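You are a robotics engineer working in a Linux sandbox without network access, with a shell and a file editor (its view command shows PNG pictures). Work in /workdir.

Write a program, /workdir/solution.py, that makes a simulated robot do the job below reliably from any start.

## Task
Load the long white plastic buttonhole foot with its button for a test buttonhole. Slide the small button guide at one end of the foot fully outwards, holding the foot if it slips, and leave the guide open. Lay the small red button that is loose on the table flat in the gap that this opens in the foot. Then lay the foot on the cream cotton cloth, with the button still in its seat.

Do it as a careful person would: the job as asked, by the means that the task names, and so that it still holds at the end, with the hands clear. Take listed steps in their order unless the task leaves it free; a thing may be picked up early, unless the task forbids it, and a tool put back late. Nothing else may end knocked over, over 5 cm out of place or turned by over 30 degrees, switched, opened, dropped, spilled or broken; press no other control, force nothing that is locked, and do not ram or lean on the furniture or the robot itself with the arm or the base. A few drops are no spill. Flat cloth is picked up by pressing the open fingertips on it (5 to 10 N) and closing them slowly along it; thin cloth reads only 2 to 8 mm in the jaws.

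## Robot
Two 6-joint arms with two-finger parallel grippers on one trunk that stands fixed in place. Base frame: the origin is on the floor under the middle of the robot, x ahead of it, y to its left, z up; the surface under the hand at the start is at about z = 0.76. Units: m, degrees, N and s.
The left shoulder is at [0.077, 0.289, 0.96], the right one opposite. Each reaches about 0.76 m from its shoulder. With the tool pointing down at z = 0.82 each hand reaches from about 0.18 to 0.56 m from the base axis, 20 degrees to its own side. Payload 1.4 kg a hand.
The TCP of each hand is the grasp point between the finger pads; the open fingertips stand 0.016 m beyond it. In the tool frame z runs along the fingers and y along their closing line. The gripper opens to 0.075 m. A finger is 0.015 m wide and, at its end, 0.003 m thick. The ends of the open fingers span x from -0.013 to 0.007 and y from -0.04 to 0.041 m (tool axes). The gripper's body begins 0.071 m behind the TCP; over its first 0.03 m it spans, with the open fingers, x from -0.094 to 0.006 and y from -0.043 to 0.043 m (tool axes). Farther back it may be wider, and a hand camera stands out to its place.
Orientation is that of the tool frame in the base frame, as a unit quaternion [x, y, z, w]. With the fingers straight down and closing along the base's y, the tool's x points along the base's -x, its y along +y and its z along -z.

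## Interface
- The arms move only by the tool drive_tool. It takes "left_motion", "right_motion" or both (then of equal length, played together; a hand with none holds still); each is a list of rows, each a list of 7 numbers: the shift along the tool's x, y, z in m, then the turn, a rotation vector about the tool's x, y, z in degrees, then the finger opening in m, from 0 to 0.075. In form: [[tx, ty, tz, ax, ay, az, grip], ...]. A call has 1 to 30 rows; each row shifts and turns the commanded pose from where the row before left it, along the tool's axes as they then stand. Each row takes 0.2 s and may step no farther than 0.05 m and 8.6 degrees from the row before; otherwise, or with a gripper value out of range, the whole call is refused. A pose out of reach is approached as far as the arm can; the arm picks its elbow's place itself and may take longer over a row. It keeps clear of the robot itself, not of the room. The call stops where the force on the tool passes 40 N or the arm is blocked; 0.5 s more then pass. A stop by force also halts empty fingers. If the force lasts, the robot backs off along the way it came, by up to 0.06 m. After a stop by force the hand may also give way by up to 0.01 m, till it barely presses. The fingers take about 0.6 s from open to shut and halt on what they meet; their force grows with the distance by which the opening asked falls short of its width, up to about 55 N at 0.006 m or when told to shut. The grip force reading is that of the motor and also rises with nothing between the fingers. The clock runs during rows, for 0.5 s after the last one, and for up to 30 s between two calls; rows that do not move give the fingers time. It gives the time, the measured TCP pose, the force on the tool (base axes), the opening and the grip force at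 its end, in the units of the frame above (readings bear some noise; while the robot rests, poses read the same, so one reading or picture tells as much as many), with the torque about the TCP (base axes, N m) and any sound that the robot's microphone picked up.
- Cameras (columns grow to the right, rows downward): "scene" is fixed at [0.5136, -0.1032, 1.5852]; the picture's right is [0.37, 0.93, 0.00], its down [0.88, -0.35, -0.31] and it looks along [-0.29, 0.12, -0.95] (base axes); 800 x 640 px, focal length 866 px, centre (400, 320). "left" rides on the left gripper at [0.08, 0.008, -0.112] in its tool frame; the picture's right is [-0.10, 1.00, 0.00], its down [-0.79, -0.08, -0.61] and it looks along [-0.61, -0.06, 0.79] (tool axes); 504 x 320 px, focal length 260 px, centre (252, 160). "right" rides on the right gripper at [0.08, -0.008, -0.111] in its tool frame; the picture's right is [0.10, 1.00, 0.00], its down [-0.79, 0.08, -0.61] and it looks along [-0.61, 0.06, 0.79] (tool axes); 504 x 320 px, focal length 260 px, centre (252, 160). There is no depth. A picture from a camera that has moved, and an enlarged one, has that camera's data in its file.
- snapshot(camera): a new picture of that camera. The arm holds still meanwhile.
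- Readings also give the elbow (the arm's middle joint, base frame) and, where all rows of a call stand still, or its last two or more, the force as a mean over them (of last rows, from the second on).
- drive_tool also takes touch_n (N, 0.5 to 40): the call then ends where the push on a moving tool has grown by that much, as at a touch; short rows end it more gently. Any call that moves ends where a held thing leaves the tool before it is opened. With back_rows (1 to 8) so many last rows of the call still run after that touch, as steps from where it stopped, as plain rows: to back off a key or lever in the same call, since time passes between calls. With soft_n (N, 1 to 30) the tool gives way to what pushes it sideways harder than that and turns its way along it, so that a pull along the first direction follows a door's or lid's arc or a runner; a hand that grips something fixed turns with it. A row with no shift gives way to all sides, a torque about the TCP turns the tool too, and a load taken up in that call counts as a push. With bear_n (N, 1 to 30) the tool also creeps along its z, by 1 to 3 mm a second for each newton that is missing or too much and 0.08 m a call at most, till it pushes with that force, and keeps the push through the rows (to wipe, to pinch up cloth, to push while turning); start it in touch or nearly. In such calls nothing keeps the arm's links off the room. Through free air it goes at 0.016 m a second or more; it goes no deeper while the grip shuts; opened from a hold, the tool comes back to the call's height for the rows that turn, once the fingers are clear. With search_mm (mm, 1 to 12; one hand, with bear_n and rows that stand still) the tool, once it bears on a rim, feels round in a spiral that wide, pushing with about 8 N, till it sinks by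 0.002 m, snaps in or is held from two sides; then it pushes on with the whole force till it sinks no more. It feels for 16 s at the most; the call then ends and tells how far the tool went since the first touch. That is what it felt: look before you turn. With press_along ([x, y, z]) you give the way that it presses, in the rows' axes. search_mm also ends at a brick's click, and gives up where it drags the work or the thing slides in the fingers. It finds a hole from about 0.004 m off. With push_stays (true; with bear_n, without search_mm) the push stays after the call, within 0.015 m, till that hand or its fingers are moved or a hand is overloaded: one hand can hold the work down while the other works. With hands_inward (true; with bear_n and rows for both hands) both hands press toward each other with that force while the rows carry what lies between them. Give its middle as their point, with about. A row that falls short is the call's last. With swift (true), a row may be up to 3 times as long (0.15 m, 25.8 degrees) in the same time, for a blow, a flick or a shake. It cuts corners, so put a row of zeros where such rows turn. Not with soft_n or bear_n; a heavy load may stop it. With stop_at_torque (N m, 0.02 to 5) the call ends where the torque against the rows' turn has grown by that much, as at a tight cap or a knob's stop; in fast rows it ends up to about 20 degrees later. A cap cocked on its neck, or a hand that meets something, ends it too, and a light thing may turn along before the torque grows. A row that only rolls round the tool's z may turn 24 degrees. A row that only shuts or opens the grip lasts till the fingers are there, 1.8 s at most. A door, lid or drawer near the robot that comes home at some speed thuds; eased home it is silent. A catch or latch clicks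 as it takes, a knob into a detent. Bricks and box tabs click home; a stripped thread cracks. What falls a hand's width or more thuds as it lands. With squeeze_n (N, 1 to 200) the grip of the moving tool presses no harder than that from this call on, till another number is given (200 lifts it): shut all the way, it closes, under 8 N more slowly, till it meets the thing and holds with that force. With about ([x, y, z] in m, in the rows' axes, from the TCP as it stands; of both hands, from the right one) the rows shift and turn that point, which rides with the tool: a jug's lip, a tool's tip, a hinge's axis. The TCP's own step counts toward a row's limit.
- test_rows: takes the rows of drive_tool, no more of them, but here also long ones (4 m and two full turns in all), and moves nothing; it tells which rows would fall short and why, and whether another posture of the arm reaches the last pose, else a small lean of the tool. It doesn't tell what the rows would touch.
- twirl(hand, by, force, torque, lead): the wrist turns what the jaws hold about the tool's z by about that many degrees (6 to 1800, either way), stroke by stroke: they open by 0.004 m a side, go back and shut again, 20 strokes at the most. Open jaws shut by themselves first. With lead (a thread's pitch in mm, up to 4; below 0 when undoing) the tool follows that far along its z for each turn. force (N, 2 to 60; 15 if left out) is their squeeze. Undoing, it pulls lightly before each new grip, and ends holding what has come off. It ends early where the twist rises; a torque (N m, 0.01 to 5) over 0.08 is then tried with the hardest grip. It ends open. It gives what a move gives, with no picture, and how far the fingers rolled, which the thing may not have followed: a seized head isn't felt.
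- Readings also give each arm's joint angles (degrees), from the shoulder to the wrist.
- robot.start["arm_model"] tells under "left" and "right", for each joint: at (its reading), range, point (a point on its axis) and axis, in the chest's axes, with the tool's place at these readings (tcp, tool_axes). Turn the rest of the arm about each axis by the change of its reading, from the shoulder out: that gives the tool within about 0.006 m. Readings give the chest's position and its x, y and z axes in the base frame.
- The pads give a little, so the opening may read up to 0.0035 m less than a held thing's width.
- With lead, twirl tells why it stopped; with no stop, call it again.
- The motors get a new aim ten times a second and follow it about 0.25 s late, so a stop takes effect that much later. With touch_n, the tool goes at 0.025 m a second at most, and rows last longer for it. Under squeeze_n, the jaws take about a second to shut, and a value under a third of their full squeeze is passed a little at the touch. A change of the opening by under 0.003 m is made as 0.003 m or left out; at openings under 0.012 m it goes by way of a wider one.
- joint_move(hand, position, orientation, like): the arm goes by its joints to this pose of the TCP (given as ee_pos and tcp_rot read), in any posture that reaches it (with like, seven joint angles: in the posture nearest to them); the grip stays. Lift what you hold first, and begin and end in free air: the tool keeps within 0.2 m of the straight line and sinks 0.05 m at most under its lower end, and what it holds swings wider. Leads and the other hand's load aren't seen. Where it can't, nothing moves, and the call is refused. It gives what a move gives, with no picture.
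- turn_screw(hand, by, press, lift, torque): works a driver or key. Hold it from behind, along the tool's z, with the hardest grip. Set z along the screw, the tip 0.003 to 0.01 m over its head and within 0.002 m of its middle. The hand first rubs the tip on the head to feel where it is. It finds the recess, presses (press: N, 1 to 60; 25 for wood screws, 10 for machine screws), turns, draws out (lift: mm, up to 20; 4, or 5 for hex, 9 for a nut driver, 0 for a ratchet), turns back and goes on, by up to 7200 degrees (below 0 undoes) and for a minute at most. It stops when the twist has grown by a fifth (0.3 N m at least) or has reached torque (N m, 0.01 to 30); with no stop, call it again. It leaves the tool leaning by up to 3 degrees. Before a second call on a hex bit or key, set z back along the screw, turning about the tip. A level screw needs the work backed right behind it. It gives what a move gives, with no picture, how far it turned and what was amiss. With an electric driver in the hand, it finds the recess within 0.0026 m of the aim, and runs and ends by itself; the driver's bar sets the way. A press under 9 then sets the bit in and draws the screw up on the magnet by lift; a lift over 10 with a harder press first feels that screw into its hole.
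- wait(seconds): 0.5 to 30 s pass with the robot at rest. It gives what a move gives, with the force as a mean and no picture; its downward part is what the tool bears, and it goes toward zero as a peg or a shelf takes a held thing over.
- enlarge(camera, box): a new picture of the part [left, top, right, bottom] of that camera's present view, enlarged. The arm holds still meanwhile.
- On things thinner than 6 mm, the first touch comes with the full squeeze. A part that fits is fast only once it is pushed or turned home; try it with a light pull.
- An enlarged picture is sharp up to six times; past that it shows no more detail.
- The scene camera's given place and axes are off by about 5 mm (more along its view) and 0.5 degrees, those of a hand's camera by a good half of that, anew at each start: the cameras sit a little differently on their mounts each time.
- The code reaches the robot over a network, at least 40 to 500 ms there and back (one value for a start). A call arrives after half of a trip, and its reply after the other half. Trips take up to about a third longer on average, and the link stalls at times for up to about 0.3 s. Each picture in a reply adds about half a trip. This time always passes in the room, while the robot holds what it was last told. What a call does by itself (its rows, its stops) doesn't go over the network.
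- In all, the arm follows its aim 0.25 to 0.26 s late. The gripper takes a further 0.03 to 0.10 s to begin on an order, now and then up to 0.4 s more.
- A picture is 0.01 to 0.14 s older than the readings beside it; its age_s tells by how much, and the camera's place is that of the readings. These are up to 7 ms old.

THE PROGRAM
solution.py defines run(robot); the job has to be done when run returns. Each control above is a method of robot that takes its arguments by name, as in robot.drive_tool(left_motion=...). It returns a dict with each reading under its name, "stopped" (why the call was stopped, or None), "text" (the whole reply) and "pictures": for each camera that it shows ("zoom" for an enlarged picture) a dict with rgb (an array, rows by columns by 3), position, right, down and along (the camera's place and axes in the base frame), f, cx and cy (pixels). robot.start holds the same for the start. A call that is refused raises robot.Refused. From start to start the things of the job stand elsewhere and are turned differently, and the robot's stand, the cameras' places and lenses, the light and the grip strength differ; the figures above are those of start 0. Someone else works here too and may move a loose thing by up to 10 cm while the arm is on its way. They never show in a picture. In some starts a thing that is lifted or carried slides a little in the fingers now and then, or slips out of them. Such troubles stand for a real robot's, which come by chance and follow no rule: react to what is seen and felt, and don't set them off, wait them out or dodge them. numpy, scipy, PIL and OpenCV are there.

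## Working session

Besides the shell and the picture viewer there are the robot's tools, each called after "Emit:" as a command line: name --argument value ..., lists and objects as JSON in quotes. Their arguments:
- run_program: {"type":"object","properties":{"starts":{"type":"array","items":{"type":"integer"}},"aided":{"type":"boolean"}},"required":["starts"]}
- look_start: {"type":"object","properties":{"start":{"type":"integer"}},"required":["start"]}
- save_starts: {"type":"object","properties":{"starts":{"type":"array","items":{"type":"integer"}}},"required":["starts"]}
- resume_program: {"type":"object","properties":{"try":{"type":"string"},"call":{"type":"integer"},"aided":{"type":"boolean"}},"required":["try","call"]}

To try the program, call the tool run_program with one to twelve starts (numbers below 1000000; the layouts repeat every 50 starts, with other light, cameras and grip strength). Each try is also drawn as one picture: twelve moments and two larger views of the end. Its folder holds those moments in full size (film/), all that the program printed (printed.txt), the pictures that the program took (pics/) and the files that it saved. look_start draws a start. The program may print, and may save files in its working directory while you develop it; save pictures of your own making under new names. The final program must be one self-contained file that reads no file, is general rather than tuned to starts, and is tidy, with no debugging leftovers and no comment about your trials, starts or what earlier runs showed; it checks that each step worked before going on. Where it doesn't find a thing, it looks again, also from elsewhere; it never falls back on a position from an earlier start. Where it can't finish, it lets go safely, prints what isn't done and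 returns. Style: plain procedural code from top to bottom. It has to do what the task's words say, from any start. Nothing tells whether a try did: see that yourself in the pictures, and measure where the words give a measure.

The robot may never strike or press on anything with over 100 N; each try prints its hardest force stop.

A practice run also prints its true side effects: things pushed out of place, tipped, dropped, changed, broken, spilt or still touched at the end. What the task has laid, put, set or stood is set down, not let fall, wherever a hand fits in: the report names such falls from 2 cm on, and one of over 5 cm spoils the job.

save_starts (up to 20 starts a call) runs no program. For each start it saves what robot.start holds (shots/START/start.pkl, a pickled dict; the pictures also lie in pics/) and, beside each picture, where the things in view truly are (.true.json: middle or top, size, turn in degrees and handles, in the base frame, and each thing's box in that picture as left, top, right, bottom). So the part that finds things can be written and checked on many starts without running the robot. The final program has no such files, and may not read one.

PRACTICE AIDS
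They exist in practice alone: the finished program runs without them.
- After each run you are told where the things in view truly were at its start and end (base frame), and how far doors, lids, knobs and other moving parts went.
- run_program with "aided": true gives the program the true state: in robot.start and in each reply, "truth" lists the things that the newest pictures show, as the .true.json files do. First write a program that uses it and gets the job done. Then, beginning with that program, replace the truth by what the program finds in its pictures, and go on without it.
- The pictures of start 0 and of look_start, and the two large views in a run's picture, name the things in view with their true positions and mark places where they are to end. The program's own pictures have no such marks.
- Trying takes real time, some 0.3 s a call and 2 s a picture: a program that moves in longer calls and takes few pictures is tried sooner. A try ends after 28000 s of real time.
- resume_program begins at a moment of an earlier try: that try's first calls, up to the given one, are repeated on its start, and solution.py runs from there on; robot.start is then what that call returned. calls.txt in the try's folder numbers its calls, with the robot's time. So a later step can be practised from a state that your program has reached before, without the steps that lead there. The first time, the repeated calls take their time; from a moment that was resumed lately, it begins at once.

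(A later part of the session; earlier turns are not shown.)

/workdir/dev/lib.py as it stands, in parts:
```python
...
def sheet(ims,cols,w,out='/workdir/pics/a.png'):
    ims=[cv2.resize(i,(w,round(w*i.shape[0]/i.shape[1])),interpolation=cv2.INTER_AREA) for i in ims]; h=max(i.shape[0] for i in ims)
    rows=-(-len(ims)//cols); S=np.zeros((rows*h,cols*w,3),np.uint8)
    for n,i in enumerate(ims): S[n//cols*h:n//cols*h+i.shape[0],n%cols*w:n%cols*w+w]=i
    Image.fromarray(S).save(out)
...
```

```bash
cd /workdir && cat src/60_survey.py src/80_run.py
```

```text
# ---------------------------------------------------------------- surveying the table

def best_fit(fits, frame_share=0.6, guide_share=0.4):
    """Of some fits of the foot the one that its picture bears out best, or None if none is sound."""
    sound = [foot for foot in fits
             if foot and foot["frame_share"] > frame_share and foot["guide_share"] > guide_share]
    return max(sound, key=lambda foot: foot["frame_share"] + foot["guide_share"] / 3, default=None)


def search_foot(picture, centre, yaws, slides, pivot, tilt_trust):
    """Match the foot's plan, then fit its outline to the best matches. Gives the foot, or None."""
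    doubts = (6 * MM, 6 * MM if len(slides) > 1 else 0.1 * MM)
    images = foot_images(picture, centre)
    fits = [fit_foot(picture, image, {"at": at, "yaw": yaw, "slide": slide}, pivot, tilt_trust, doubts)
            for image in images
            for score, at, yaw, slide in match_foot(picture, image, centre, 0.04, yaws, slides)[:2]
            if score > 0.35]
    # The plan tells little of the slide, so each slide is tried again on the best frame.
    if frame := best_fit(fits, guide_share=0):
        fits += [fit_foot(picture, image, dict(frame, slide=slide), pivot, tilt_trust, doubts)
                 for image in images for slide in slides]
    return best_fit(fits)


def overview(robot, hand, whole=None, points=None, border=0):
    """A picture of the scene camera, or else of a hand's: whole, or enlarged round some points."""
    if hand:
        picture = hand_picture(hand, None if whole is None else points + hand["shift"], border)
        return dict(picture, position=picture["position"] - hand["shift"])
    if whole is None:
        return robot.snapshot(camera="scene")["pictures"]["scene"]
    return enlarge(robot, "scene", whole, points, border)


def on_table(picture, point):
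    """Where the line of sight through a point meets the table."""
    ray = point - picture["position"]
    return picture["position"] + ray * (TABLE - picture["position"][2]) / ray[2]


def survey_foot(robot, hand, whole, cloth):
    """The foot, measured in an enlarged picture, and where a button lies in its gap; or None."""
    yaws = np.arange(0, 180, 6) * DEG
    matches = match_foot(whole, whole["rgb"][..., 2], WORK_MIDDLE, WORK_HALF, yaws, [TRAVEL / 2])
    if cloth:
        zoom = overview(robot, hand, whole, [cloth["at"] + 0.11 * heading(2 * yaw) for yaw in yaws])
        image = foot_images(zoom, cloth["at"])[-1]
        matches += match_foot(zoom, image, cloth["at"], 0.08, yaws, [TRAVEL / 2])
    tried = []
    for score, at, yaw, _ in sorted(matches, key=lambda match: -match[0]):
        if score < 0.3 or len(tried) == 4 or any(np.linalg.norm(at - place) < 0.02 for place in tried):
            continue
        tried.append(at)
        zoom = overview(robot, hand, whole, at + np.outer([-0.11, 0.11], heading(yaw)), 25)
        foot = search_foot(zoom, at, yaw + np.array([-6, -3, 0, 3, 6, 174, 177, 180, 183, 186]) * DEG,
                           np.linspace(0, TRAVEL, 5), at, np.eye(2) / ((3 if hand else 1) * DEG) ** 2)
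        if foot:
            return dict(foot, at=on_table(zoom, foot["at"]), slide=max(foot["slide"], 0.0), raw=foot["slide"],
                        button=button_in_gap(zoom, foot), seat_shown=shows_seat(zoom, foot, 0.014))
    return None


def shows_seat(picture, foot, margin):
    """Whether the picture takes in the foot's seat and a margin round it."""
    ring = [SEAT + margin * heading(angle) for angle in np.arange(0, 360, 45) * DEG]
    return is_visible(picture, project(picture, on_foot(foot, ring)), 1).all()


def button_in_gap(picture, foot):
    """The place, in the foot's frame, of a button that lies between the jaws; or None."""
    button = fit_button(picture, on_foot(foot, SEAT), 0.5 * MM)
    if button is None:
        return None
    x, y, z = in_foot(foot, button)
    room = SHUT_GAP + foot["slide"] - 2 * BUTTON_RADIUS
    between = abs(x - JAW_X - BUTTON_RADIUS - room / 2) < room / 2 + 0.7 * MM
    return np.array([x, y, z]) if between and abs(y) < 9 * MM else None


def survey_button(robot, hand, whole, cloth, foot):
    """The place of the loose red button, or None. Unlike those in the dish, it has little round it."""
    points, clutter = cluttered(whole)
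    clutter &= ~is_over_cloth(cloth, points, -0.012) & (distance_from(foot, points) > 5 * MM)
    for place in sorted(red_spots(whole), key=lambda spot: np.linalg.norm(spot - foot["at"])):
        if clutter[np.abs(np.linalg.norm(points - place, axis=1) - 0.024) < 0.012].mean() < 0.35:
            zoom = overview(robot, hand, whole, [place])
            view, _, _ = top_view(zoom, zoom["rgb"], place + 2 * MM * UP, 4.5 * MM, 0.5 * MM)
            red, _, blue = np.median(view, axis=(0, 1))
            if blue < 0.5 * red and fit_button(zoom, place, 3 * MM) is not None:
                return place
    return None


def survey(robot, hands):
    """The cloth, the foot and the button: by the scene camera, and failing that by the hands'."""
    cloth = foot = None
    scene_picture = overview(robot, None)
    for hand, ahead in [(None, 0), *itertools.product(hands, (0.09, -0.07))]:
        if hand:
            place = WORK_MIDDLE + [ahead, 0.05 * SIDE[hand["name"]], 0]
            if not watch(hand, place, 0.17, 15 * DEG):
                continue
        whole, button = overview(robot, hand) if hand else scene_picture, None
        cloth = cloth or find_cloth(whole)
        seen = survey_foot(robot, hand, whole, cloth)
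        foot = foot or seen
        complete = cloth and seen and seen["seat_shown"]
        if complete and seen["button"] is None:
            button = survey_button(robot, hand, whole, cloth, seen)
        if hand:
            park(hand)
        if complete and (button is not None or seen["button"] is not None):
            return {"picture": scene_picture, "cloth": cloth,
                    "foot": dict(seen, at=foot["at"], yaw=foot["yaw"]),
                    "button": None if button is None else on_foot(foot, in_foot(seen, button))}
    raise Setback(f"the {'cloth' if not cloth else 'foot' if not foot else 'button'} is not in sight")


# ---------------------------------------------------------------- the job

def shifted(hand, thing):
    """A thing that the scene camera has seen, at the place where this hand's readings have it."""
    return dict(thing, at=thing["at"] + hand["shift"])


def is_open(foot):
    return foot["slide"] >= TRAVEL


def is_loaded(foot, play):
    """Whether the button lies in the gap, no farther than play to one side."""
    return foot["button"] is not None and abs(foot["button"][1]) < play


def loading_cost(hand, scene):
    """How awkward the next step of loading the foot is for this hand."""
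    foot = shifted(hand, scene["foot"])
    if not is_open(foot):
        return opening_pose(hand, foot)[0] - 4 * hand["calibrated"]
    if foot["button"] is not None:
        return seating_pose(hand, foot)[0] - 4 * hand["calibrated"]
    return (picking_pose(hand, foot, scene["button"] + hand["shift"])[0]
            + seating_pose(hand, foot)[0] / 2 - 4 * hand["calibrated"])


def move_foot(hands, scene, goals):
    costs = [carrying_pose(hand, shifted(hand, scene["foot"]), free_holds(scene),
                           [shifted(hand, goal) for goal in goals])[0] - 4 * hand["calibrated"]
             for hand in hands]
    if min(costs) == np.inf:
        raise Setback("no hand reaches both the foot and its goal")
    carry_foot(hands[np.argmin(costs)], scene, goals)


def handier_places(hands, scene, to_beat):
    """The best of the bare places at which loading the foot costs less than it does here."""
    places = []
    for place in bare_places(scene):
        cost = min(loading_cost(hand, dict(scene, foot=place)) for hand in hands)
        if cost < to_beat:
            places.append(dict(place, cost=place["cost"] + cost))
    return sorted(places, key=lambda place: place["cost"])[:12]


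def load_foot(hands, scene):
    """Take the next step toward an open guide with the button in its seat.

    A foot that lies out of easy reach, or against the button, is first put somewhere handier.
    """
    foot, hand = scene["foot"], min(hands, key=lambda hand: loading_cost(hand, scene))
    cost = loading_cost(hand, scene)
    if cost > AWKWARD and (places := handier_places(hands, scene, cost - AWKWARD)):
        move_foot(hands, scene, places)
    elif cost == np.inf:
        raise Setback("no hand reaches both the button and the foot")
    elif not is_open(foot):
        open_guide(hand, scene)
    elif foot["button"] is None:
        seat_button(hand, scene)
    else:
        centre_button(hand, scene)


def run(robot):
    """Look at the table with the hands clear, take the first step that is not done, and repeat."""
    hands = [new_hand(robot, name) for name in SIDE]
    undone, laid, slide_doubt = STEPS, False, 1 * MM
    for rounds_left in range(ROUNDS, -2, -1):
        try:
            for hand in hands:
                let_go(hand)
                park(hand)
            scene = survey(robot, hands)
            note_scene(scene)
            foot = scene["foot"]
            # A guide that still looks a little short after being pushed again stands at its stop.
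            # Against the light cloth it is measured less exactly.
            if foot["slide"] > TRAVEL - slide_doubt - (0.5 * MM if laid else 0):
                foot["slide"] = TRAVEL
            elif foot["slide"] > TRAVEL - 3 * MM:
                slide_doubt += 0.4 * MM
            laid = (laid and is_open(foot) and foot["button"] is not None
                    and is_over_cloth(scene["cloth"], on_foot(foot, FOOT_ENDS), -5 * MM).all())
            loaded = is_loaded(foot, (4 if laid else 2.8) * MM)
            undone = [step for step, done in zip(STEPS, (is_open(foot), loaded, laid)) if not done]
            if not undone or rounds_left <= 0:
                break
            if is_open(foot) and loaded:
                move_foot(hands, scene, cloth_goals(scene))
                laid = True
            else:
                load_foot(hands, scene)
        except (Setback, robot.Refused, ValueError) as trouble:
            print("Setback:", trouble)
            for hand in hands:
                if hand["tip"][2] < TABLE + 0.045:
                    hand["setbacks"].append((hand["tip"], yaw_of(true_axes(hand))))
    print("Not done: " + "; ".join(undone) if undone else "Done.")
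```

```bash
cd /workdir && cat src/70_steps.py
```

```text
# ---------------------------------------------------------------- bringing a hand to things

def pose_cost(hand, tip, yaw, lean):
    """How awkward it is to work at a place in this way; infinite where it is out of reach.

    A way that has already met with setbacks there gives place to others.
    """
    room = min(leeway(hand, tip + UP * height, pointing_down(yaw, lean)) for height in (0, 0.02))
    if room < -2:
        return np.inf
    setbacks = sum(np.hypot(*(tip - place)[:2]) < 0.025 and abs(wrap(yaw - way)) < 30 * DEG
                   for place, way in hand["setbacks"])
    return (lean / DEG + 12 * np.exp(-room / 10) - 3 * np.cos(yaw - outward(hand, tip))
            + 3 * AWKWARD * (room < hand["margin"]) + 50 * setbacks ** 2)


def best_pose(hand, tip, yaws, most_lean):
    """The (cost, yaw, lean) of the least awkward way to work at a place."""
    leans = np.arange(0, most_lean + 1, 5) * DEG
    return min(((pose_cost(hand, tip, yaw, lean), yaw, lean) for yaw in yaws for lean in leans),
               default=(np.inf, 0, 0))


def angle_between(axes, other):
    return np.linalg.norm(turn_of(axes.T @ other))


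def travel(hand, tip, axes, grip=OPEN):
    """Take the empty hand to a pose by way of free air."""
    if np.linalg.norm((tip - hand["tip"])[:2]) > 0.04:
        rise(hand, 0.05)
        move(hand, [*tip[:2], max(tip[2], TABLE + hand["shift"][2] + 0.05)], axes, grip)
    if (not is_near(hand, tip, 2 * MM, 2 * MM) or hand["grip"] != grip
            or angle_between(axes, true_axes(hand)) > 2 * DEG):
        move(hand, tip, axes, grip)


def watch(hand, place, height, ahead, turn_by=0.0, grip=OPEN):
    """Hold the hand over a place, so that it shows that many radians ahead of the fingers' line."""
    yaw = outward(hand, place) + turn_by
    for lean in np.arange(0, 46, 5) * DEG:
        axes = pointing_down(yaw, lean)
        tip = place + height * (UP - np.tan(lean + ahead) * heading(yaw))
        if leeway(hand, tip, axes) > hand["margin"] + 3:
            travel(hand, tip, axes, grip)
            return True
    return False


def calibrate(hand, cloth):
    """Find where the camera really sits, from the dark fingertips against the light cloth."""
    for offset in np.array([[0, 0, 0], [-25, 20, 0], [-25, -20, 0], [20, 0, 0]]) * MM:
        place = cloth["at"] + offset - 0.012 * heading(outward(hand, cloth["at"]))
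        if hand["calibrated"] or not watch(hand, place, 0.035, 32 * DEG, grip=0.038):
            continue
        sightings = []
        for grip in (0.038, 0.016):
            set_grip(hand, grip)
            in_tool = placed(hand["lens"], np.zeros(3), np.eye(3), hand["mount"])
            zoom = enlarge(hand["robot"], hand["name"], in_tool,
                           [[0.006, -0.036, 0], [0.006, 0.036, 0]], 8)
            pixels = fingertip_pixels(placed(zoom, np.zeros(3), np.eye(3), hand["mount"]), hand["gap"])
            sightings.append((zoom, hand["gap"], pixels))
        mount = all(pixels is not None for *_, pixels in sightings) and fit_mount(hand, sightings)
        if mount:
            hand["mount"], hand["calibrated"] = mount, True
    if not hand["calibrated"]:
        raise Setback(f"the {hand['name']} fingertips do not show against the cloth")


def look_at_foot(hand, foot, from_above=False):
    """The foot as this hand's camera shows it now.

    Seen whole from above, its lying level also tells the skew of the hand's readings.
    """
    picture, base = hand_picture(hand), turn(UP * hand["joints"][0])
    trust = base[:2, :2] @ hand["skew_trust"] @ base[:2, :2].T
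    fits = [fit_foot(picture, image, foot, hand["tip"], 4 * trust, (1.5 * MM, 0.1 * MM))
            for image in foot_images(picture, foot["at"]) if not from_above]
    seen = best_fit(fits, 0.85, 0)
    if seen is None:
        yaws = foot["yaw"] + np.arange(-15, 16, 3) * DEG
        fits.append(search_foot(picture, foot["at"], yaws, [foot["slide"]], hand["tip"], trust))
        seen = best_fit(fits)
    if seen is None:
        raise Setback("the foot is no longer where it was")
    if from_above:
        hand["skew"] = hand["skew"] - base.T @ seen["tilt"]
        hand["skew_trust"] = base[:2, :2].T @ seen["tilt_trust"] @ base[:2, :2]
    return dict(foot, at=seen["at"], yaw=seen["yaw"], frame_share=seen["frame_share"], guide_share=seen["guide_share"])


def find_foot(hand, scene):
    """Look at the foot from two sides; this also tells how the hand's readings are shifted."""
    calibrate(hand, scene["cloth"])
    foot = dict(scene["foot"], at=scene["foot"]["at"] + hand["shift"])
    looks = 0
    for turn_by in np.array([-40, 40, 0]) * DEG:
        if looks < 2 and watch(hand, on_foot(foot, [0.012, 0, 0]), 0.06, -10 * DEG, turn_by):
            foot, looks = look_at_foot(hand, foot, from_above=True), looks + 1
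    if not looks:
        raise out_of_reach(hand, "the foot")
    shift = foot["at"] - scene["foot"]["at"]
    hand["shift"] = shift if np.linalg.norm(shift) < 0.03 else np.r_[hand["shift"][:2], shift[2]]
    return foot


def hover(hand, foot, spot, turn_by, lean, grip):
    """Bring the tip to a spot of the foot's frame by sight. Gives the foot as last seen."""
    for _ in range(5):
        tip, axes = on_foot(foot, spot), pointing_down(foot["yaw"] + turn_by, lean)
        if leeway(hand, tip, axes) < -3:
            raise out_of_reach(hand, "the foot")
        if not is_near(hand, tip, 4 * MM, 4 * MM) or angle_between(axes, true_axes(hand)) > 2 * DEG:
            move(hand, tip, axes, grip, step=0.012)
        settle(hand, tip)
        foot = look_at_foot(hand, foot)
        axes = pointing_down(foot["yaw"] + turn_by, lean)
        if (is_near(hand, on_foot(foot, spot), 1.3 * MM, 2.5 * MM)
                and angle_between(axes, true_axes(hand)) < 3 * DEG):
            return foot
    raise Setback("the hand does not come to rest over the foot")


def touch_down(hand, tip, newtons):
    """Lower the tip to where it should touch, and press lightly till it sinks no more."""
    move(hand, tip - 1 * MM * UP, step=3 * MM)
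    for _ in range(2):
        if hand["tip"][2] > tip[2] + 0.5 * MM:
            settle(hand, tip - 1 * MM * UP, tries=1)
    for _ in range(4):
        level = hand["tip"][2]
        press_down(hand, newtons)
        note("  sank", (level - hand["tip"][2]) * 1000)
        if level - hand["tip"][2] < 1 * MM:
            break


def corrected(drift, miss):
    """How far the tip is taken to drift sideways on its way down, after it has missed by that much."""
    return (drift + miss * [0.5, 0.5, 0]).clip(-3 * MM, 3 * MM)


def stand_at(hand, foot, spot, turn_by, lean, grip, play):
    """Set the fingertips down at a spot of the foot's frame, within some play. Gives their place."""
    spot = np.asarray(spot) + 6 * MM * np.sin(lean) * UP
    above = np.r_[spot[:2], 13.5 * MM + 6 * MM * np.sin(lean)]
    travel(hand, on_foot(foot, above + 0.017 * UP), pointing_down(foot["yaw"] + turn_by, lean), grip)
    foot, drift = look_at_foot(hand, foot), np.zeros(3)
    for _ in range(4):
        foot = hover(hand, foot, above - drift, turn_by, lean, grip)
        touch_down(hand, on_foot(foot, spot - drift), 1.5)
        relax(hand)
        foot = look_at_foot(hand, foot)
        miss = in_foot(foot, hand["tip"]) - spot
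        note("in gap" if grip == 0 else "straddle", miss * 1000)
        if (np.abs(miss[:2]) < play).all() and miss[2] < 3 * MM:
            return spot + miss * [1, 0, 0]
        drift = corrected(drift, miss)
        move(hand, hand["tip"] + 12 * MM * UP, step=4 * MM)
    raise Setback("the fingertips do not get down at the foot")


def pinch(hand, width):
    """Close the fingers on a thing of about that width, and note where it was taken from."""
    set_grip(hand, 0.0, GENTLY)
    note_grip(hand)
    set_grip(hand, 0.0, FIRMLY)
    note_grip(hand)
    if not -4.5 * MM < hand["gap"] - width < 1.5 * MM:
        set_grip(hand, width + 0.015)
        raise Setback("the fingers closed on nothing, or on the wrong thing")
    hand["taken_from"] = (hand["tip"], true_axes(hand))


def carry(hand, tip, axes):
    """Take what the hand holds to a pose, slowly, and check that it is still there."""
    gap = hand["gap"]
    move(hand, tip, axes, step=8 * MM, angle_step=4 * DEG)
    if hand["gap"] < gap - 3 * MM:
        raise Setback("what was held has slipped out of the fingers")


def release(hand):
    """Open the fingers gently from a thing that rests, and rise."""
    gap, hand["taken_from"] = hand["gap"], None
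    lift_off(hand)
    for more in (3 * MM, 6 * MM, 9 * MM):
        set_grip(hand, gap + more, GENTLY)
    set_grip(hand, gap + 12 * MM)
    rise(hand, 0.03, step=5 * MM)


def let_go(hand):
    """Put back whatever the hand still holds, and rise."""
    if hand["taken_from"] and hand["gap"] > 8 * MM:
        tip, axes = hand["taken_from"]
        rise(hand, CARRY_HEIGHT, step=4 * MM)
        carry(hand, tip + CARRY_HEIGHT * UP, axes)
        touch_down(hand, tip, 1.5)
        release(hand)
    hand["taken_from"] = None
    rise(hand, 0.03, step=8 * MM)


# ---------------------------------------------------------------- opening the guide

def gap_middle(foot):
    return np.array([JAW_X + (SHUT_GAP + foot["slide"]) / 2, 0, SEAT[2]])


def opening_pose(hand, foot):
    yaws = foot["yaw"] + np.array([90, -90]) * DEG
    return best_pose(hand, on_foot(foot, gap_middle(foot)), yaws, 15)


def open_guide(hand, scene):
    """Spread the fingertips in the gap: one holds the fixed jaw, the other slides the guide out."""
    foot = find_foot(hand, scene)
    cost, yaw, lean = opening_pose(hand, foot)
    if cost == np.inf:
        raise out_of_reach(hand, "the guide")
    spot = gap_middle(foot) + (0 if foot["button"] is None else BUTTON_HEIGHT) * UP
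    stand_at(hand, foot, spot, yaw - foot["yaw"], lean, 0.0, 3 * MM)
    for grip in (0.008, 0.013, 0.017, 0.021, 0.024):
        set_grip(hand, grip)
        note_grip(hand)
    set_grip(hand, 0.0185)                     # closing farther would drag the guide back in
    rise(hand, 0.03, step=5 * MM)


# ---------------------------------------------------------------- seating the button

def lies_on(foot, button):
    """Whether the foot bears a stray button; in the window between its rails, the table does."""
    x, y, _ = in_foot(foot, button)
    return FOOT_ENDS[0, 0] < x < FOOT_ENDS[1, 0] and abs(x) > 13 * MM and abs(y) < 6.5 * MM


def picking_pose(hand, foot, button):
    """The best of the poses in which open fingers come down round the button clear of the foot."""
    if lies_on(foot, button):
        return best_pose(hand, button, foot["yaw"] + np.array([90, -90]) * DEG, 20)
    fingers = np.array(list(itertools.product((-7, 0, 12), (-21, -13, 0, 13, 21), [0]))) * MM
    yaws = [yaw for yaw in foot["yaw"] + np.arange(0, 360, 15) * DEG
            if distance_from(foot, button + fingers @ turn(UP * yaw).T).min() > 5 * MM]
    return best_pose(hand, button, yaws, 30)


def seating_pose(hand, foot):
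    return best_pose(hand, on_foot(foot, SEAT), [foot["yaw"], foot["yaw"] + np.pi], 25)


def look_at_button(hand, guess, doubt):
    button = fit_button(hand_picture(hand, [guess]), guess, doubt)
    if button is None:
        raise Setback("the button is no longer where it was")
    return button


def pick_button(hand, foot, guess):
    """Pinch the button by its rim. Gives the middle of its underside in the tool's frame."""
    cost, yaw, lean = picking_pose(hand, foot, guess)
    if cost == np.inf:
        raise out_of_reach(hand, "the button")
    axes = pointing_down(yaw, lean)
    travel(hand, guess + 0.03 * UP + 0.02 * heading(yaw), axes, 0.034)
    button = fit_button(hand_picture(hand), guess, 2 * MM)
    if button is None or np.linalg.norm(button - guess) > 0.03:
        raise Setback("the button is no longer where it was")
    # A leaning fingertip is lowest at its rear corner, so that corner has to meet the rim.
    offset = min(lean / (15 * DEG), 1) * 3 * MM * heading(yaw) + 6 * MM * np.sin(lean) * UP
    for _ in range(5):
        above = button + offset + 10 * MM * UP
        move(hand, above, axes, step=0.01)
        settle(hand, above, 1 * MM, 2.5 * MM)
        button = look_at_button(hand, button, 1.5 * MM)
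        if not is_near(hand, button + offset + 10 * MM * UP, 2.5 * MM, 5 * MM):
            continue
        touch_down(hand, button + offset, 3)
        button = look_at_button(hand, np.r_[button[:2], hand["tip"][2] - offset[2]], 0.3 * MM)
        miss = turn(-UP * yaw) @ (hand["tip"] - button - offset)
        note("at button", miss * 1000)
        if (np.abs(miss[:2]) < [2.5 * MM, 5 * MM]).all():
            break
        move(hand, hand["tip"] + 10 * MM * UP, step=4 * MM)
    else:
        raise Setback("the fingertips do not get round the button")
    pinch(hand, 2 * BUTTON_RADIUS)
    return true_axes(hand).T @ (button - hand["tip"]) * [1, 0, 1]


def pick_off_foot(hand, foot, spot):
    """Pinch a button that has fallen onto the foot, at that spot of the foot's frame."""
    cost, yaw, lean = picking_pose(hand, foot, on_foot(foot, spot))
    if cost == np.inf:
        raise out_of_reach(hand, "the button")
    # Over the rails the fingers keep to the side that has no tabs.
    across = spot[1] if spot[0] > JAW_X - BUTTON_RADIUS else -4.5 * MM
    stand_at(hand, foot, [spot[0], across, 5 * MM], yaw - foot["yaw"], lean, 0.026, 3 * MM)
    pinch(hand, 2 * BUTTON_RADIUS)
    return np.zeros(3)


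def held_button(hand, under):
    """Where the held button's underside is now in the tool's frame, as far as it can be seen."""
    if hand["gap"] < 9 * MM:
        raise Setback("the button has slipped out of the fingers")
    axes = true_axes(hand)
    guess = hand["tip"] + axes @ under
    button = fit_button(hand_picture(hand, [guess]), guess, 0.2 * MM)
    note("held", None if button is None else axes.T @ (button - hand["tip"]) * 1000, hand["gap"])
    if button is None or np.linalg.norm(button - guess) > 8 * MM:
        return under
    return np.array([axes[:, 0] @ (button - hand["tip"]), 0, under[2]])


def seat_button(hand, scene):
    """Take the loose button to the open gap and set it down there."""
    foot = find_foot(hand, scene)
    cost, yaw, lean = seating_pose(hand, foot)
    if cost == np.inf:
        raise out_of_reach(hand, "the seat")
    turn_by = yaw - foot["yaw"]
    if lies_on(scene["foot"], scene["button"]):
        under = pick_off_foot(hand, foot, in_foot(scene["foot"], scene["button"]))
    else:
        under = pick_button(hand, foot, scene["button"] + hand["shift"])
    move(hand, hand["tip"] + CARRY_HEIGHT * UP, step=4 * MM)
    # The button comes in from the side, so that it would drop on the table and not on the foot.
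    for aside in (np.copysign(0.025, in_foot(foot, hand["tip"])[1]), 0):
        carry(hand, on_foot(foot, [SEAT[0], aside, CARRY_HEIGHT]), pointing_down(yaw, lean))
    foot, drift = look_at_foot(hand, foot), np.zeros(3)
    seat = SEAT + BUTTON_RADIUS * np.sin(lean) * UP / 2
    for _ in range(5):
        under = held_button(hand, under)
        spot = seat - drift - pointing_down(turn_by, lean) @ under
        foot = hover(hand, foot, spot + 11 * MM * UP, turn_by, lean, 0.0)
        touch_down(hand, on_foot(foot, spot), 1.5)
        foot, under = look_at_foot(hand, foot), held_button(hand, under)
        miss = in_foot(foot, hand["tip"] + true_axes(hand) @ under) - seat
        note("at seat", miss * 1000)
        if (np.abs(miss[:2]) < [3.5 * MM, 2 * MM]).all() and miss[2] < 3.5 * MM:
            return release(hand)
        drift = corrected(drift, miss)
        move(hand, hand["tip"] + 11 * MM * UP, step=4 * MM)
    raise Setback("the button does not get into its seat")


def centre_button(hand, scene):
    """Nudge a button that overhangs its seat back to the middle by closing the fingers round it."""
    foot = find_foot(hand, scene)
    cost, yaw, lean = seating_pose(hand, foot)
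    if cost == np.inf:
        raise out_of_reach(hand, "the seat")
    along = np.clip(foot["button"][0], SEAT[0] - 2 * MM, SEAT[0] + 2 * MM)
    stand_at(hand, foot, [along, 0, 0], yaw - foot["yaw"], lean, 0.042, [4 * MM, 2.5 * MM])
    for grip in np.arange(0.038, 0.016, -0.003):
        set_grip(hand, grip, GENTLY)
    release(hand)


# ---------------------------------------------------------------- carrying the foot

def free_holds(scene):
    """The places on the rails where the fingers meet neither a tab nor the loose button."""
    holds = HOLDS if scene["foot"]["slide"] > 13 * MM else HOLDS[:2]
    if scene["button"] is None:
        return holds
    x, y, _ = in_foot(scene["foot"], scene["button"])
    apart = np.maximum(np.abs(holds - x), abs(y) - 0.012)
    return holds[apart >= min(0.022, apart.max())]


def carrying_pose(hand, foot, holds, goals):
    """The (cost, lean, hold on the rails, turn of the hand, index of the goal) that suit best."""
    options = [(np.inf, 0, 0, 0, 0)]
    for lean, hold, turn_by in itertools.product(np.arange(0, 36, 5) * DEG, holds, (0, np.pi)):
        def cost_at(pose):
            return pose_cost(hand, on_foot(pose, [hold, 0, 0]), pose["yaw"] + turn_by, lean) / 2

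        taking = cost_at(foot) + 100 * abs(hold - FOOT_MIDDLE)
        if taking < min(options)[0]:
            for index, goal in enumerate(goals):
                laying = cost_at(goal) + goal["cost"] + 2 * abs(wrap(goal["yaw"] - foot["yaw"]))
                options.append((taking + laying, lean, hold, turn_by, index))
    return min(options)


def carry_foot(hand, scene, goals):
    """Grip the foot across its rails, carry it low and level, and set it down at one of the goals."""
    foot = find_foot(hand, scene)
    goals = [shifted(hand, goal) for goal in goals]
    cost, lean, hold, turn_by, index = carrying_pose(hand, foot, free_holds(scene), goals)
    if cost == np.inf:
        raise out_of_reach(hand, "the foot's goal")
    note("carry", lean / DEG, hold, turn_by, index)
    # Upright fingers widen toward the front, so they stand a little back to clear the tabs.
    hold -= np.cos(turn_by) * 3.8 * MM * (1 - lean / (20 * DEG))
    spot = stand_at(hand, foot, [hold, 0, 0], turn_by, lean, 0.034, [4 * MM, 2.5 * MM])
    pinch(hand, FOOT_WIDTH)
    goal, axes = goals[index], true_axes(hand)
    axes = turn(UP * (goal["yaw"] + turn_by - yaw_of(axes))) @ axes
    move(hand, hand["tip"] + CARRY_HEIGHT * UP, step=3 * MM)
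    note_look(hand)
    # The foot lands on its way toward its toe, so that any drag on the guide keeps it open.
    carry(hand, on_foot(goal, spot + [10 * MM, 0, CARRY_HEIGHT]), axes)
    note_look(hand)
    touch_down(hand, on_foot(goal, spot), 1.5)
    note_look(hand)
    release(hand)
    note_look(hand)


def cloth_goals(scene):
    """Places for the open foot on the cloth: best with cloth to spare and the seat in view."""
    cloth, goals = scene["cloth"], []
    for angle in np.arange(0, 360, 10) * DEG:
        along, yaw = np.abs(heading(angle)[:2]), cloth["yaw"] + angle
        spare = (CLOTH_SIZE - np.ptp(FOOT_ENDS) * along - FOOT_WIDTH * along[::-1]).min() / 2
        goal = {"at": cloth["at"] - FOOT_MIDDLE * heading(yaw), "yaw": yaw}
        if spare > 2 * MM:
            unseen = not shows_seat(scene["picture"], goal, 0.03)
            goals.append(dict(goal, cost=12 * unseen + 2 * (12 - spare / MM)))
    return goals


def bare_places(scene):
    """Places for the foot on the bare table before the robot, costed by how far off they are."""
    foot, (points, clutter) = scene["foot"], cluttered(scene["picture"])
    clutter &= distance_from(foot, points) > 8 * MM
    taken = points[clutter | is_over_cloth(scene["cloth"], points, 0)]
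    if scene["button"] is not None:
        taken = np.vstack([taken, scene["button"]])
    places = [dict(foot, at=np.array([x, y, TABLE]), yaw=yaw) for x, y, yaw in itertools.product(
        (0.32, 0.35, 0.38), np.arange(-0.1, 0.21, 0.05), np.arange(0, 360, 30) * DEG)]
    return [dict(place, cost=50 * np.linalg.norm(place["at"] - foot["at"]))
            for place in places if distance_from(place, taken).min() > 0.025]
```

```bash
cd /workdir && cat dev/lib.py dev/hook.py sm.py fin.py mk.sh; ls runs | tail -20; ls runs/026_start407 runs/026_start407/pics | head -120
```

```text
import glob, pickle, sys, json, time
exec(''.join(open(f).read() for f in sorted(glob.glob('/workdir/src/[1-8]*.py'))))
np.set_printoptions(precision=2, suppress=True, linewidth=200)
from PIL import Image
def thing(r, name):
    r = r['truth'] if isinstance(r, dict) else r
    return [t for t in r if t['name']==name]
def loadpic(f):
    d=json.load(open(f.replace('.png','.json')))
    d={k:(np.array(v) if isinstance(v,list) else v) for k,v in d.items()}
    d['rgb']=np.array(Image.open(f).convert('RGB')); return d
def log(run): return pickle.load(open(f'/workdir/runs/{run}/log.pkl','rb'))
def draw_foot(p, f, k=1):
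    im=cv2.resize(p['rgb'],None,fx=k,fy=k,interpolation=cv2.INTER_CUBIC); R=turn(UP*f['yaw'])
    _,pts,_=outline(foot_boxes(f['slide']),R.T@(p['position']-f['at']))
    for u in project(p,on_foot(f,pts))*k: cv2.circle(im,(int(u[0]),int(u[1])),0,(0,255,0),-1)
    return im
def sheet(ims,cols,w,out='/workdir/pics/a.png'):
    ims=[cv2.resize(i,(w,round(w*i.shape[0]/i.shape[1])),interpolation=cv2.INTER_AREA) for i in ims]; h=max(i.shape[0] for i in ims)
    rows=-(-len(ims)//cols); S=np.zeros((rows*h,cols*w,3),np.uint8)
    for n,i in enumerate(ims): S[n//cols*h:n//cols*h+i.shape[0],n%cols*w:n%cols*w+w]=i
    Image.fromarray(S).save(out)
def pics(L): return {e[4]:e for e in L if e[0]=='pic'}
def scenes(L): return {e[3]:{k:(np.array(v) if isinstance(v,list) else v) for k,v in list(e[1].values())[0].items()} for e in L if e[0]=='scene'}
def drives(L,lo,hi):
    for e in L:
        if e[0]=='drive' and lo<=e[2]<=hi:
            ax=Rotation.from_quat(e[4]).as_matrix(); tip=np.array(e[3])+ax@TIP
            print(e[2],e[1][0],'rows',e[7],'tip',tip*1000,'joints',joints_for(e[1],tip,ax)/DEG,'F',np.array(e[5]),'gap',e[6])
def truths(L,lo,hi):
    for e in L:
        if e[0]=='pic': n,tr=e[4],e[3]
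        elif e[0]=='scene': n,tr=e[3],e[2]
        else: continue
        if not tr or not lo<=n<=hi: continue
        f=thing(tr,'white buttonhole foot'); s=thing(tr,'button seat'); g=thing(tr,'button guide plate')
        if not f or not s: continue
        b=min(thing(tr,'small button'),key=lambda b:np.linalg.norm(np.array(b['centre'])-s[0]['top']),default=None)
        F=dict(at=np.array(s[0]['top']),yaw=(f[0]['yaw']+90)*DEG)
        print(' T',n,'foot',f[0]['centre'],f[0]['yaw'],'tilt',f[0]['tilt'],'guide',g and g[0]['now'],'btn',b and (in_foot(F,np.array(b['centre']))*1000,b['tilt']))


import pickle, sys, atexit
np.set_printoptions(precision=1, suppress=True, linewidth=200)
LOG, OUT = [], []
_print = print
def print(*a, short=False):
    import io
    b = io.StringIO(); _print(*a, file=b, end=''); OUT.append(b.getvalue())
    if short or OUT[-1].startswith(('Setback', 'Done', 'Not')): _print(OUT[-1])
def hs(hand): return {k: (v.copy() if hasattr(v, 'copy') else v) for k, v in hand.items() if k not in ('robot', 'lens')}
def note(*a): print(*a); LOG.append(('note', a))
def note_grip(h):
    print('  grip', CUR['n'], h['grip'], 'gap', h['gap'], h['tip']*1000, CUR['t'])
def note_look(h): hand_picture(h); print('  pic', CUR['n'], 'tip', h['tip']*1000, 'gap', h['gap'])
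def note_scene(s):
    f = s['foot']
    print('SCENE foot', f['at']*1000, 'yaw %.1f slide %.1f shares %.2f %.2f' % (wrap(f['yaw'])/DEG, f['raw']*1000, f['frame_share'], f['guide_share']), 'button', None if s['button'] is None else s['button']*1000, 'in gap', None if f['button'] is None else f['button']*1000, 'cloth', s['cloth']['at']*1000, '%.0f %.2f' % (s['cloth']['yaw']/DEG, s['cloth']['score']))
_look, _hp, _fb, _run, _ff = look_at_foot, hand_picture, fit_button, run, fit_foot
def hand_picture(hand, points=None, border=36):
    p = _hp(hand, points, border); LOG.append(('pic', hs(hand), p, CUR.get('truth'), CUR.get('n'))); return p
def fit_button(picture, guess, doubt):
    b = _fb(picture, guess, doubt); LOG.append(('button', picture, guess, doubt, b)); return b
def look_at_foot(hand, foot, from_above=False):
    f = _look(hand, foot, from_above); LOG.append(('foot', f, from_above))
    print('  look', CUR['n'], hand['name'][0], 'tip in foot', in_foot(f, hand['tip'])*1000, 'moved', (f['at']-foot['at'])*1000, 'slide %.1f sh %.2f %.2f' % (f['slide']*1000, f['frame_share'], f['guide_share']), 'skew', hand['skew'][:2]/DEG)
    return f
CUR = {'n': 0}
class Spy:
    def __init__(s, r): s.r = r; s.start = r.start; s.Refused = r.Refused
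    def __getattr__(s, k):
        def call(**kw):
            CUR['n'] += 1
            x = getattr(s.r, k)(**kw)
            CUR['t'] = x.get('clock')
            if x.get('truth') and x.get('pictures'): CUR['truth'] = x['truth']
            if x.get('pictures') and kw.get('camera') == 'scene': LOG.append(('scene', x['pictures'], x.get('truth'), CUR['n']))
            if k == 'drive_tool':
                n = 'left' if 'left_motion' in kw else 'right'
                LOG.append(('drive', n, CUR['n'], x[n+'_ee_pos'], x[n+'_tcp_rot'], x[n+'_ft_force'], x[n+'_finger_gap'], len(kw[n+'_motion'])))
                extra = [l for l in x['text'].split('\n') if not l.startswith(('left', 'right', 'chest', 'clock')) or 'reach' in l]
                if extra: print('  TEXT', CUR['n'], extra, short=True)
            return x
        return call
def run(robot):
    import scipy; print(np.__version__, cv2.__version__, scipy.__version__, cv2.getNumThreads())
    try: _run(Spy(robot))
    finally:
        open('full.txt', 'w').write('\n'.join(OUT) + '\n'); pickle.dump(LOG, open('log.pkl', 'wb'))
import sys,glob,re
for d in sorted(glob.glob('/workdir/runs/%s_*'%sys.argv[1])):
    t=open(d+'/full.txt').read().split('\n')
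    lifts=[l for l in t if l.startswith("  lift")]
    sh=[(float(m.group(1)),float(m.group(2))) for l in t for m in [re.search(r' sh (\S+) (\S+)',l)] if m]
    sc=[l for l in t if l.startswith('SCENE')]
    gaps=[re.search(r'in gap (None|\[.*?\])',l).group(1) for l in sc]
    print(d.split('/')[-1],'looks',len(sh),'min sh %.2f %.2f'%(min(s[0] for s in sh),min(s[1] for s in sh)),'slides',[re.search(r'slide (\S+)',l).group(1) for l in sc],'btn',[g for g in gaps if g!='None'])
    print('    ',' | '.join(re.sub(r' +',' ',l) for l in t if l.startswith(('in gap','at ','straddle','carry','held N'))))
import glob, re
s = ''.join(open(f).read() for f in sorted(glob.glob('src/[1-8]*.py')))
s = re.sub(r'(?m)^ *note(_\w+)?\(.*\)\n', '', s)
for a, b in [(' raw=foot["slide"],', ''), (', frame_share=seen["frame_share"], guide_share=seen["guide_share"]', '')]:
    assert s.count(a) == 1; s = s.replace(a, b)
s = re.sub(r'\n{4,}', '\n\n\n', s).rstrip() + '\n'
assert not re.search(r'\bnote(_\w+)?\(', s)
open('solution.py', 'w').write(s)
#!/bin/bash
cd /workdir; cat src/[1-8]*.py dev/hook.py "$@" > solution.py
024_start323
024_start324
024_start325
025_start326
025_start329
025_start330
025_start331
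025_start333
025_start335
025_start336
025_start337
025_start366
025_start374
026_start400
026_start407
026_start418
026_start427
026_start432
026_start439
027_start407
runs/026_start407:
calls.txt
film
film.png
pics
printed.txt
solution.py

runs/026_start407/pics:
000_left.json
000_left.png
000_right.json
000_right.png
000_scene.json
000_scene.png
001_left.json
001_left.png
002_right.json
002_right.png
006_scene.json
006_scene.png
007_zoom.json
007_zoom.png
008_zoom.json
008_zoom.png
009_zoom.json
009_zoom.png
015_zoom.json
015_zoom.png
017_zoom.json
017_zoom.png
021_right.json
021_right.png
023_right.json
023_right.png
027_right.json
027_right.png
030_right.json
030_right.png
036_right.json
036_right.png
050_scene.json
050_scene.png
051_zoom.json
051_zoom.png
052_zoom.json
052_zoom.png
053_zoom.json
053_zoom.png
059_zoom.json
059_zoom.png
061_zoom.json
061_zoom.png
066_left.json
066_left.png
069_scene.json
069_scene.png
070_zoom.json
070_zoom.png
071_zoom.json
071_zoom.png
072_zoom.json
072_zoom.png
075_left.json
075_left.png
078_left.json
078_left.png
082_left.json
082_left.png
088_zoom.json
088_zoom.png
092_zoom.json
092_zoom.png
100_left.json
100_left.png
101_zoom.json
101_zoom.png
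106_left.json
106_left.png
111_left.json
111_left.png
116_left.json
116_left.png
117_zoom.json
117_zoom.png
130_scene.json
130_scene.png
131_zoom.json
131_zoom.png
132_zoom.json
132_zoom.png
135_right.json
135_right.png
137_right.json
137_right.png
139_right.json
139_right.png
146_right.json
146_right.png
152_right.json
152_right.png
157_scene.json
157_scene.png
158_zoom.json
158_zoom.png
159_zoom.json
159_zoom.png
161_right.json
161_right.png
164_right.json
164_right.png
166_right.json
166_right.png
175_right.json
175_right.png
180_right.json
180_right.png
185_scene.json
185_scene.png
186_zoom.json
```

```bash
cd /workdir && cat runs/026_start407/printed.txt | head -30; ls runs/026_start407/pics/*.png | sed 's/.*\///' | tr '\n' ' '; python3 - <<'E'
exec(open('dev/lib.py').read())
ims=[np.array(Image.open(f'/workdir/runs/026_start407/pics/{n}_right.png').convert('RGB')) for n in ('137','139','146','152','175','180')]
sheet(ims,3,504)
E
```

```text
Setback: the foot is no longer where it was
Setback: the foot is no longer where it was
Setback: the foot is no longer where it was
Setback: the foot is no longer where it was
Setback: the foot is no longer where it was
Setback: the foot is no longer where it was
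Setback: the foot is no longer where it was
Setback: the foot is no longer where it was
Setback: the foot is no longer where it was
Setback: the foot is no longer where it was
Setback: the foot is no longer where it was
Setback: the foot is no longer where it was
Setback: the foot is no longer where it was
Setback: the foot is no longer where it was
Setback: the foot is no longer where it was
Setback: the foot is no longer where it was
Done.
000_left.png 000_right.png 000_scene.png 001_left.png 002_right.png 006_scene.png 007_zoom.png 008_zoom.png 009_zoom.png 015_zoom.png 017_zoom.png 021_right.png 023_right.png 027_right.png 030_right.png 036_right.png 050_scene.png 051_zoom.png 052_zoom.png 053_zoom.png 059_zoom.png 061_zoom.png 066_left.png 069_scene.png 070_zoom.png 071_zoom.png 072_zoom.png 075_left.png 078_left.png 082_left.png 088_zoom.png 092_zoom.png 100_left.png 101_zoom.png 106_left.png 111_left.png 116_left.png 117_zoom.png 130_scene.png 131_zoom.png 132_zoom.png 135_right.png 137_right.png 139_right.png 146_right.png 152_right.png 157_scene.png 158_zoom.png 159_zoom.png 161_right.png 164_right.png 166_right.png 175_right.png 180_right.png 185_scene.png 186_zoom.png 187_zoom.png 190_right.png 193_right.png 195_right.png 197_right.png 202_right.png 207_scene.png 208_zoom.png 209_zoom.png 212_right.png 215_right.png 217_right.png 222_right.png 229_right.png 234_right.png 238_scene.png 239_zoom.png 240_zoom.png 242_right.png 244_right.png 247_right.png 256_right.png 260_right.png 266_right.png 270_scene.png 271_zoom.png 272_zoom.png 275_right.png 277_right.png 279_right.png 290_right.png 295_right.png 300_scene.png 301_zoom.png 302_zoom.png 304_right.png 306_right.png 308_right.png 316_right.png 321_right.png 325_scene.png 326_zoom.png 327_zoom.png 330_right.png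 332_right.png 334_right.png 343_right.png 349_right.png 353_scene.png 354_zoom.png 355_zoom.png 357_right.png 359_right.png 361_right.png 365_right.png 372_right.png 376_scene.png 377_zoom.png 378_zoom.png 380_right.png 382_right.png 384_right.png 390_right.png 394_right.png 400_right.png 404_scene.png 405_zoom.png 406_zoom.png 408_right.png 410_right.png 412_right.png 415_right.png 420_right.png 425_scene.png 426_zoom.png 427_zoom.png 430_right.png 432_right.png 434_right.png 441_right.png 445_right.png 450_scene.png 451_zoom.png 452_zoom.png 454_right.png 456_right.png 458_right.png 463_right.png 468_right.png 474_right.png 478_scene.png 479_zoom.png 480_zoom.png 483_right.png 485_right.png 487_right.png 494_right.png 503_right.png 509_right.png 513_right.png 518_right.png 522_scene.png 523_zoom.png 524_zoom.png 526_right.png 528_right.png 530_right.png 540_right.png 544_right.png 551_right.png 555_scene.png 556_zoom.png 557_zoom.png 560_right.png 562_right.png 564_right.png 570_right.png 579_right.png 583_right.png 589_right.png 606_scene.png 607_zoom.png 608_zoom.png 
```

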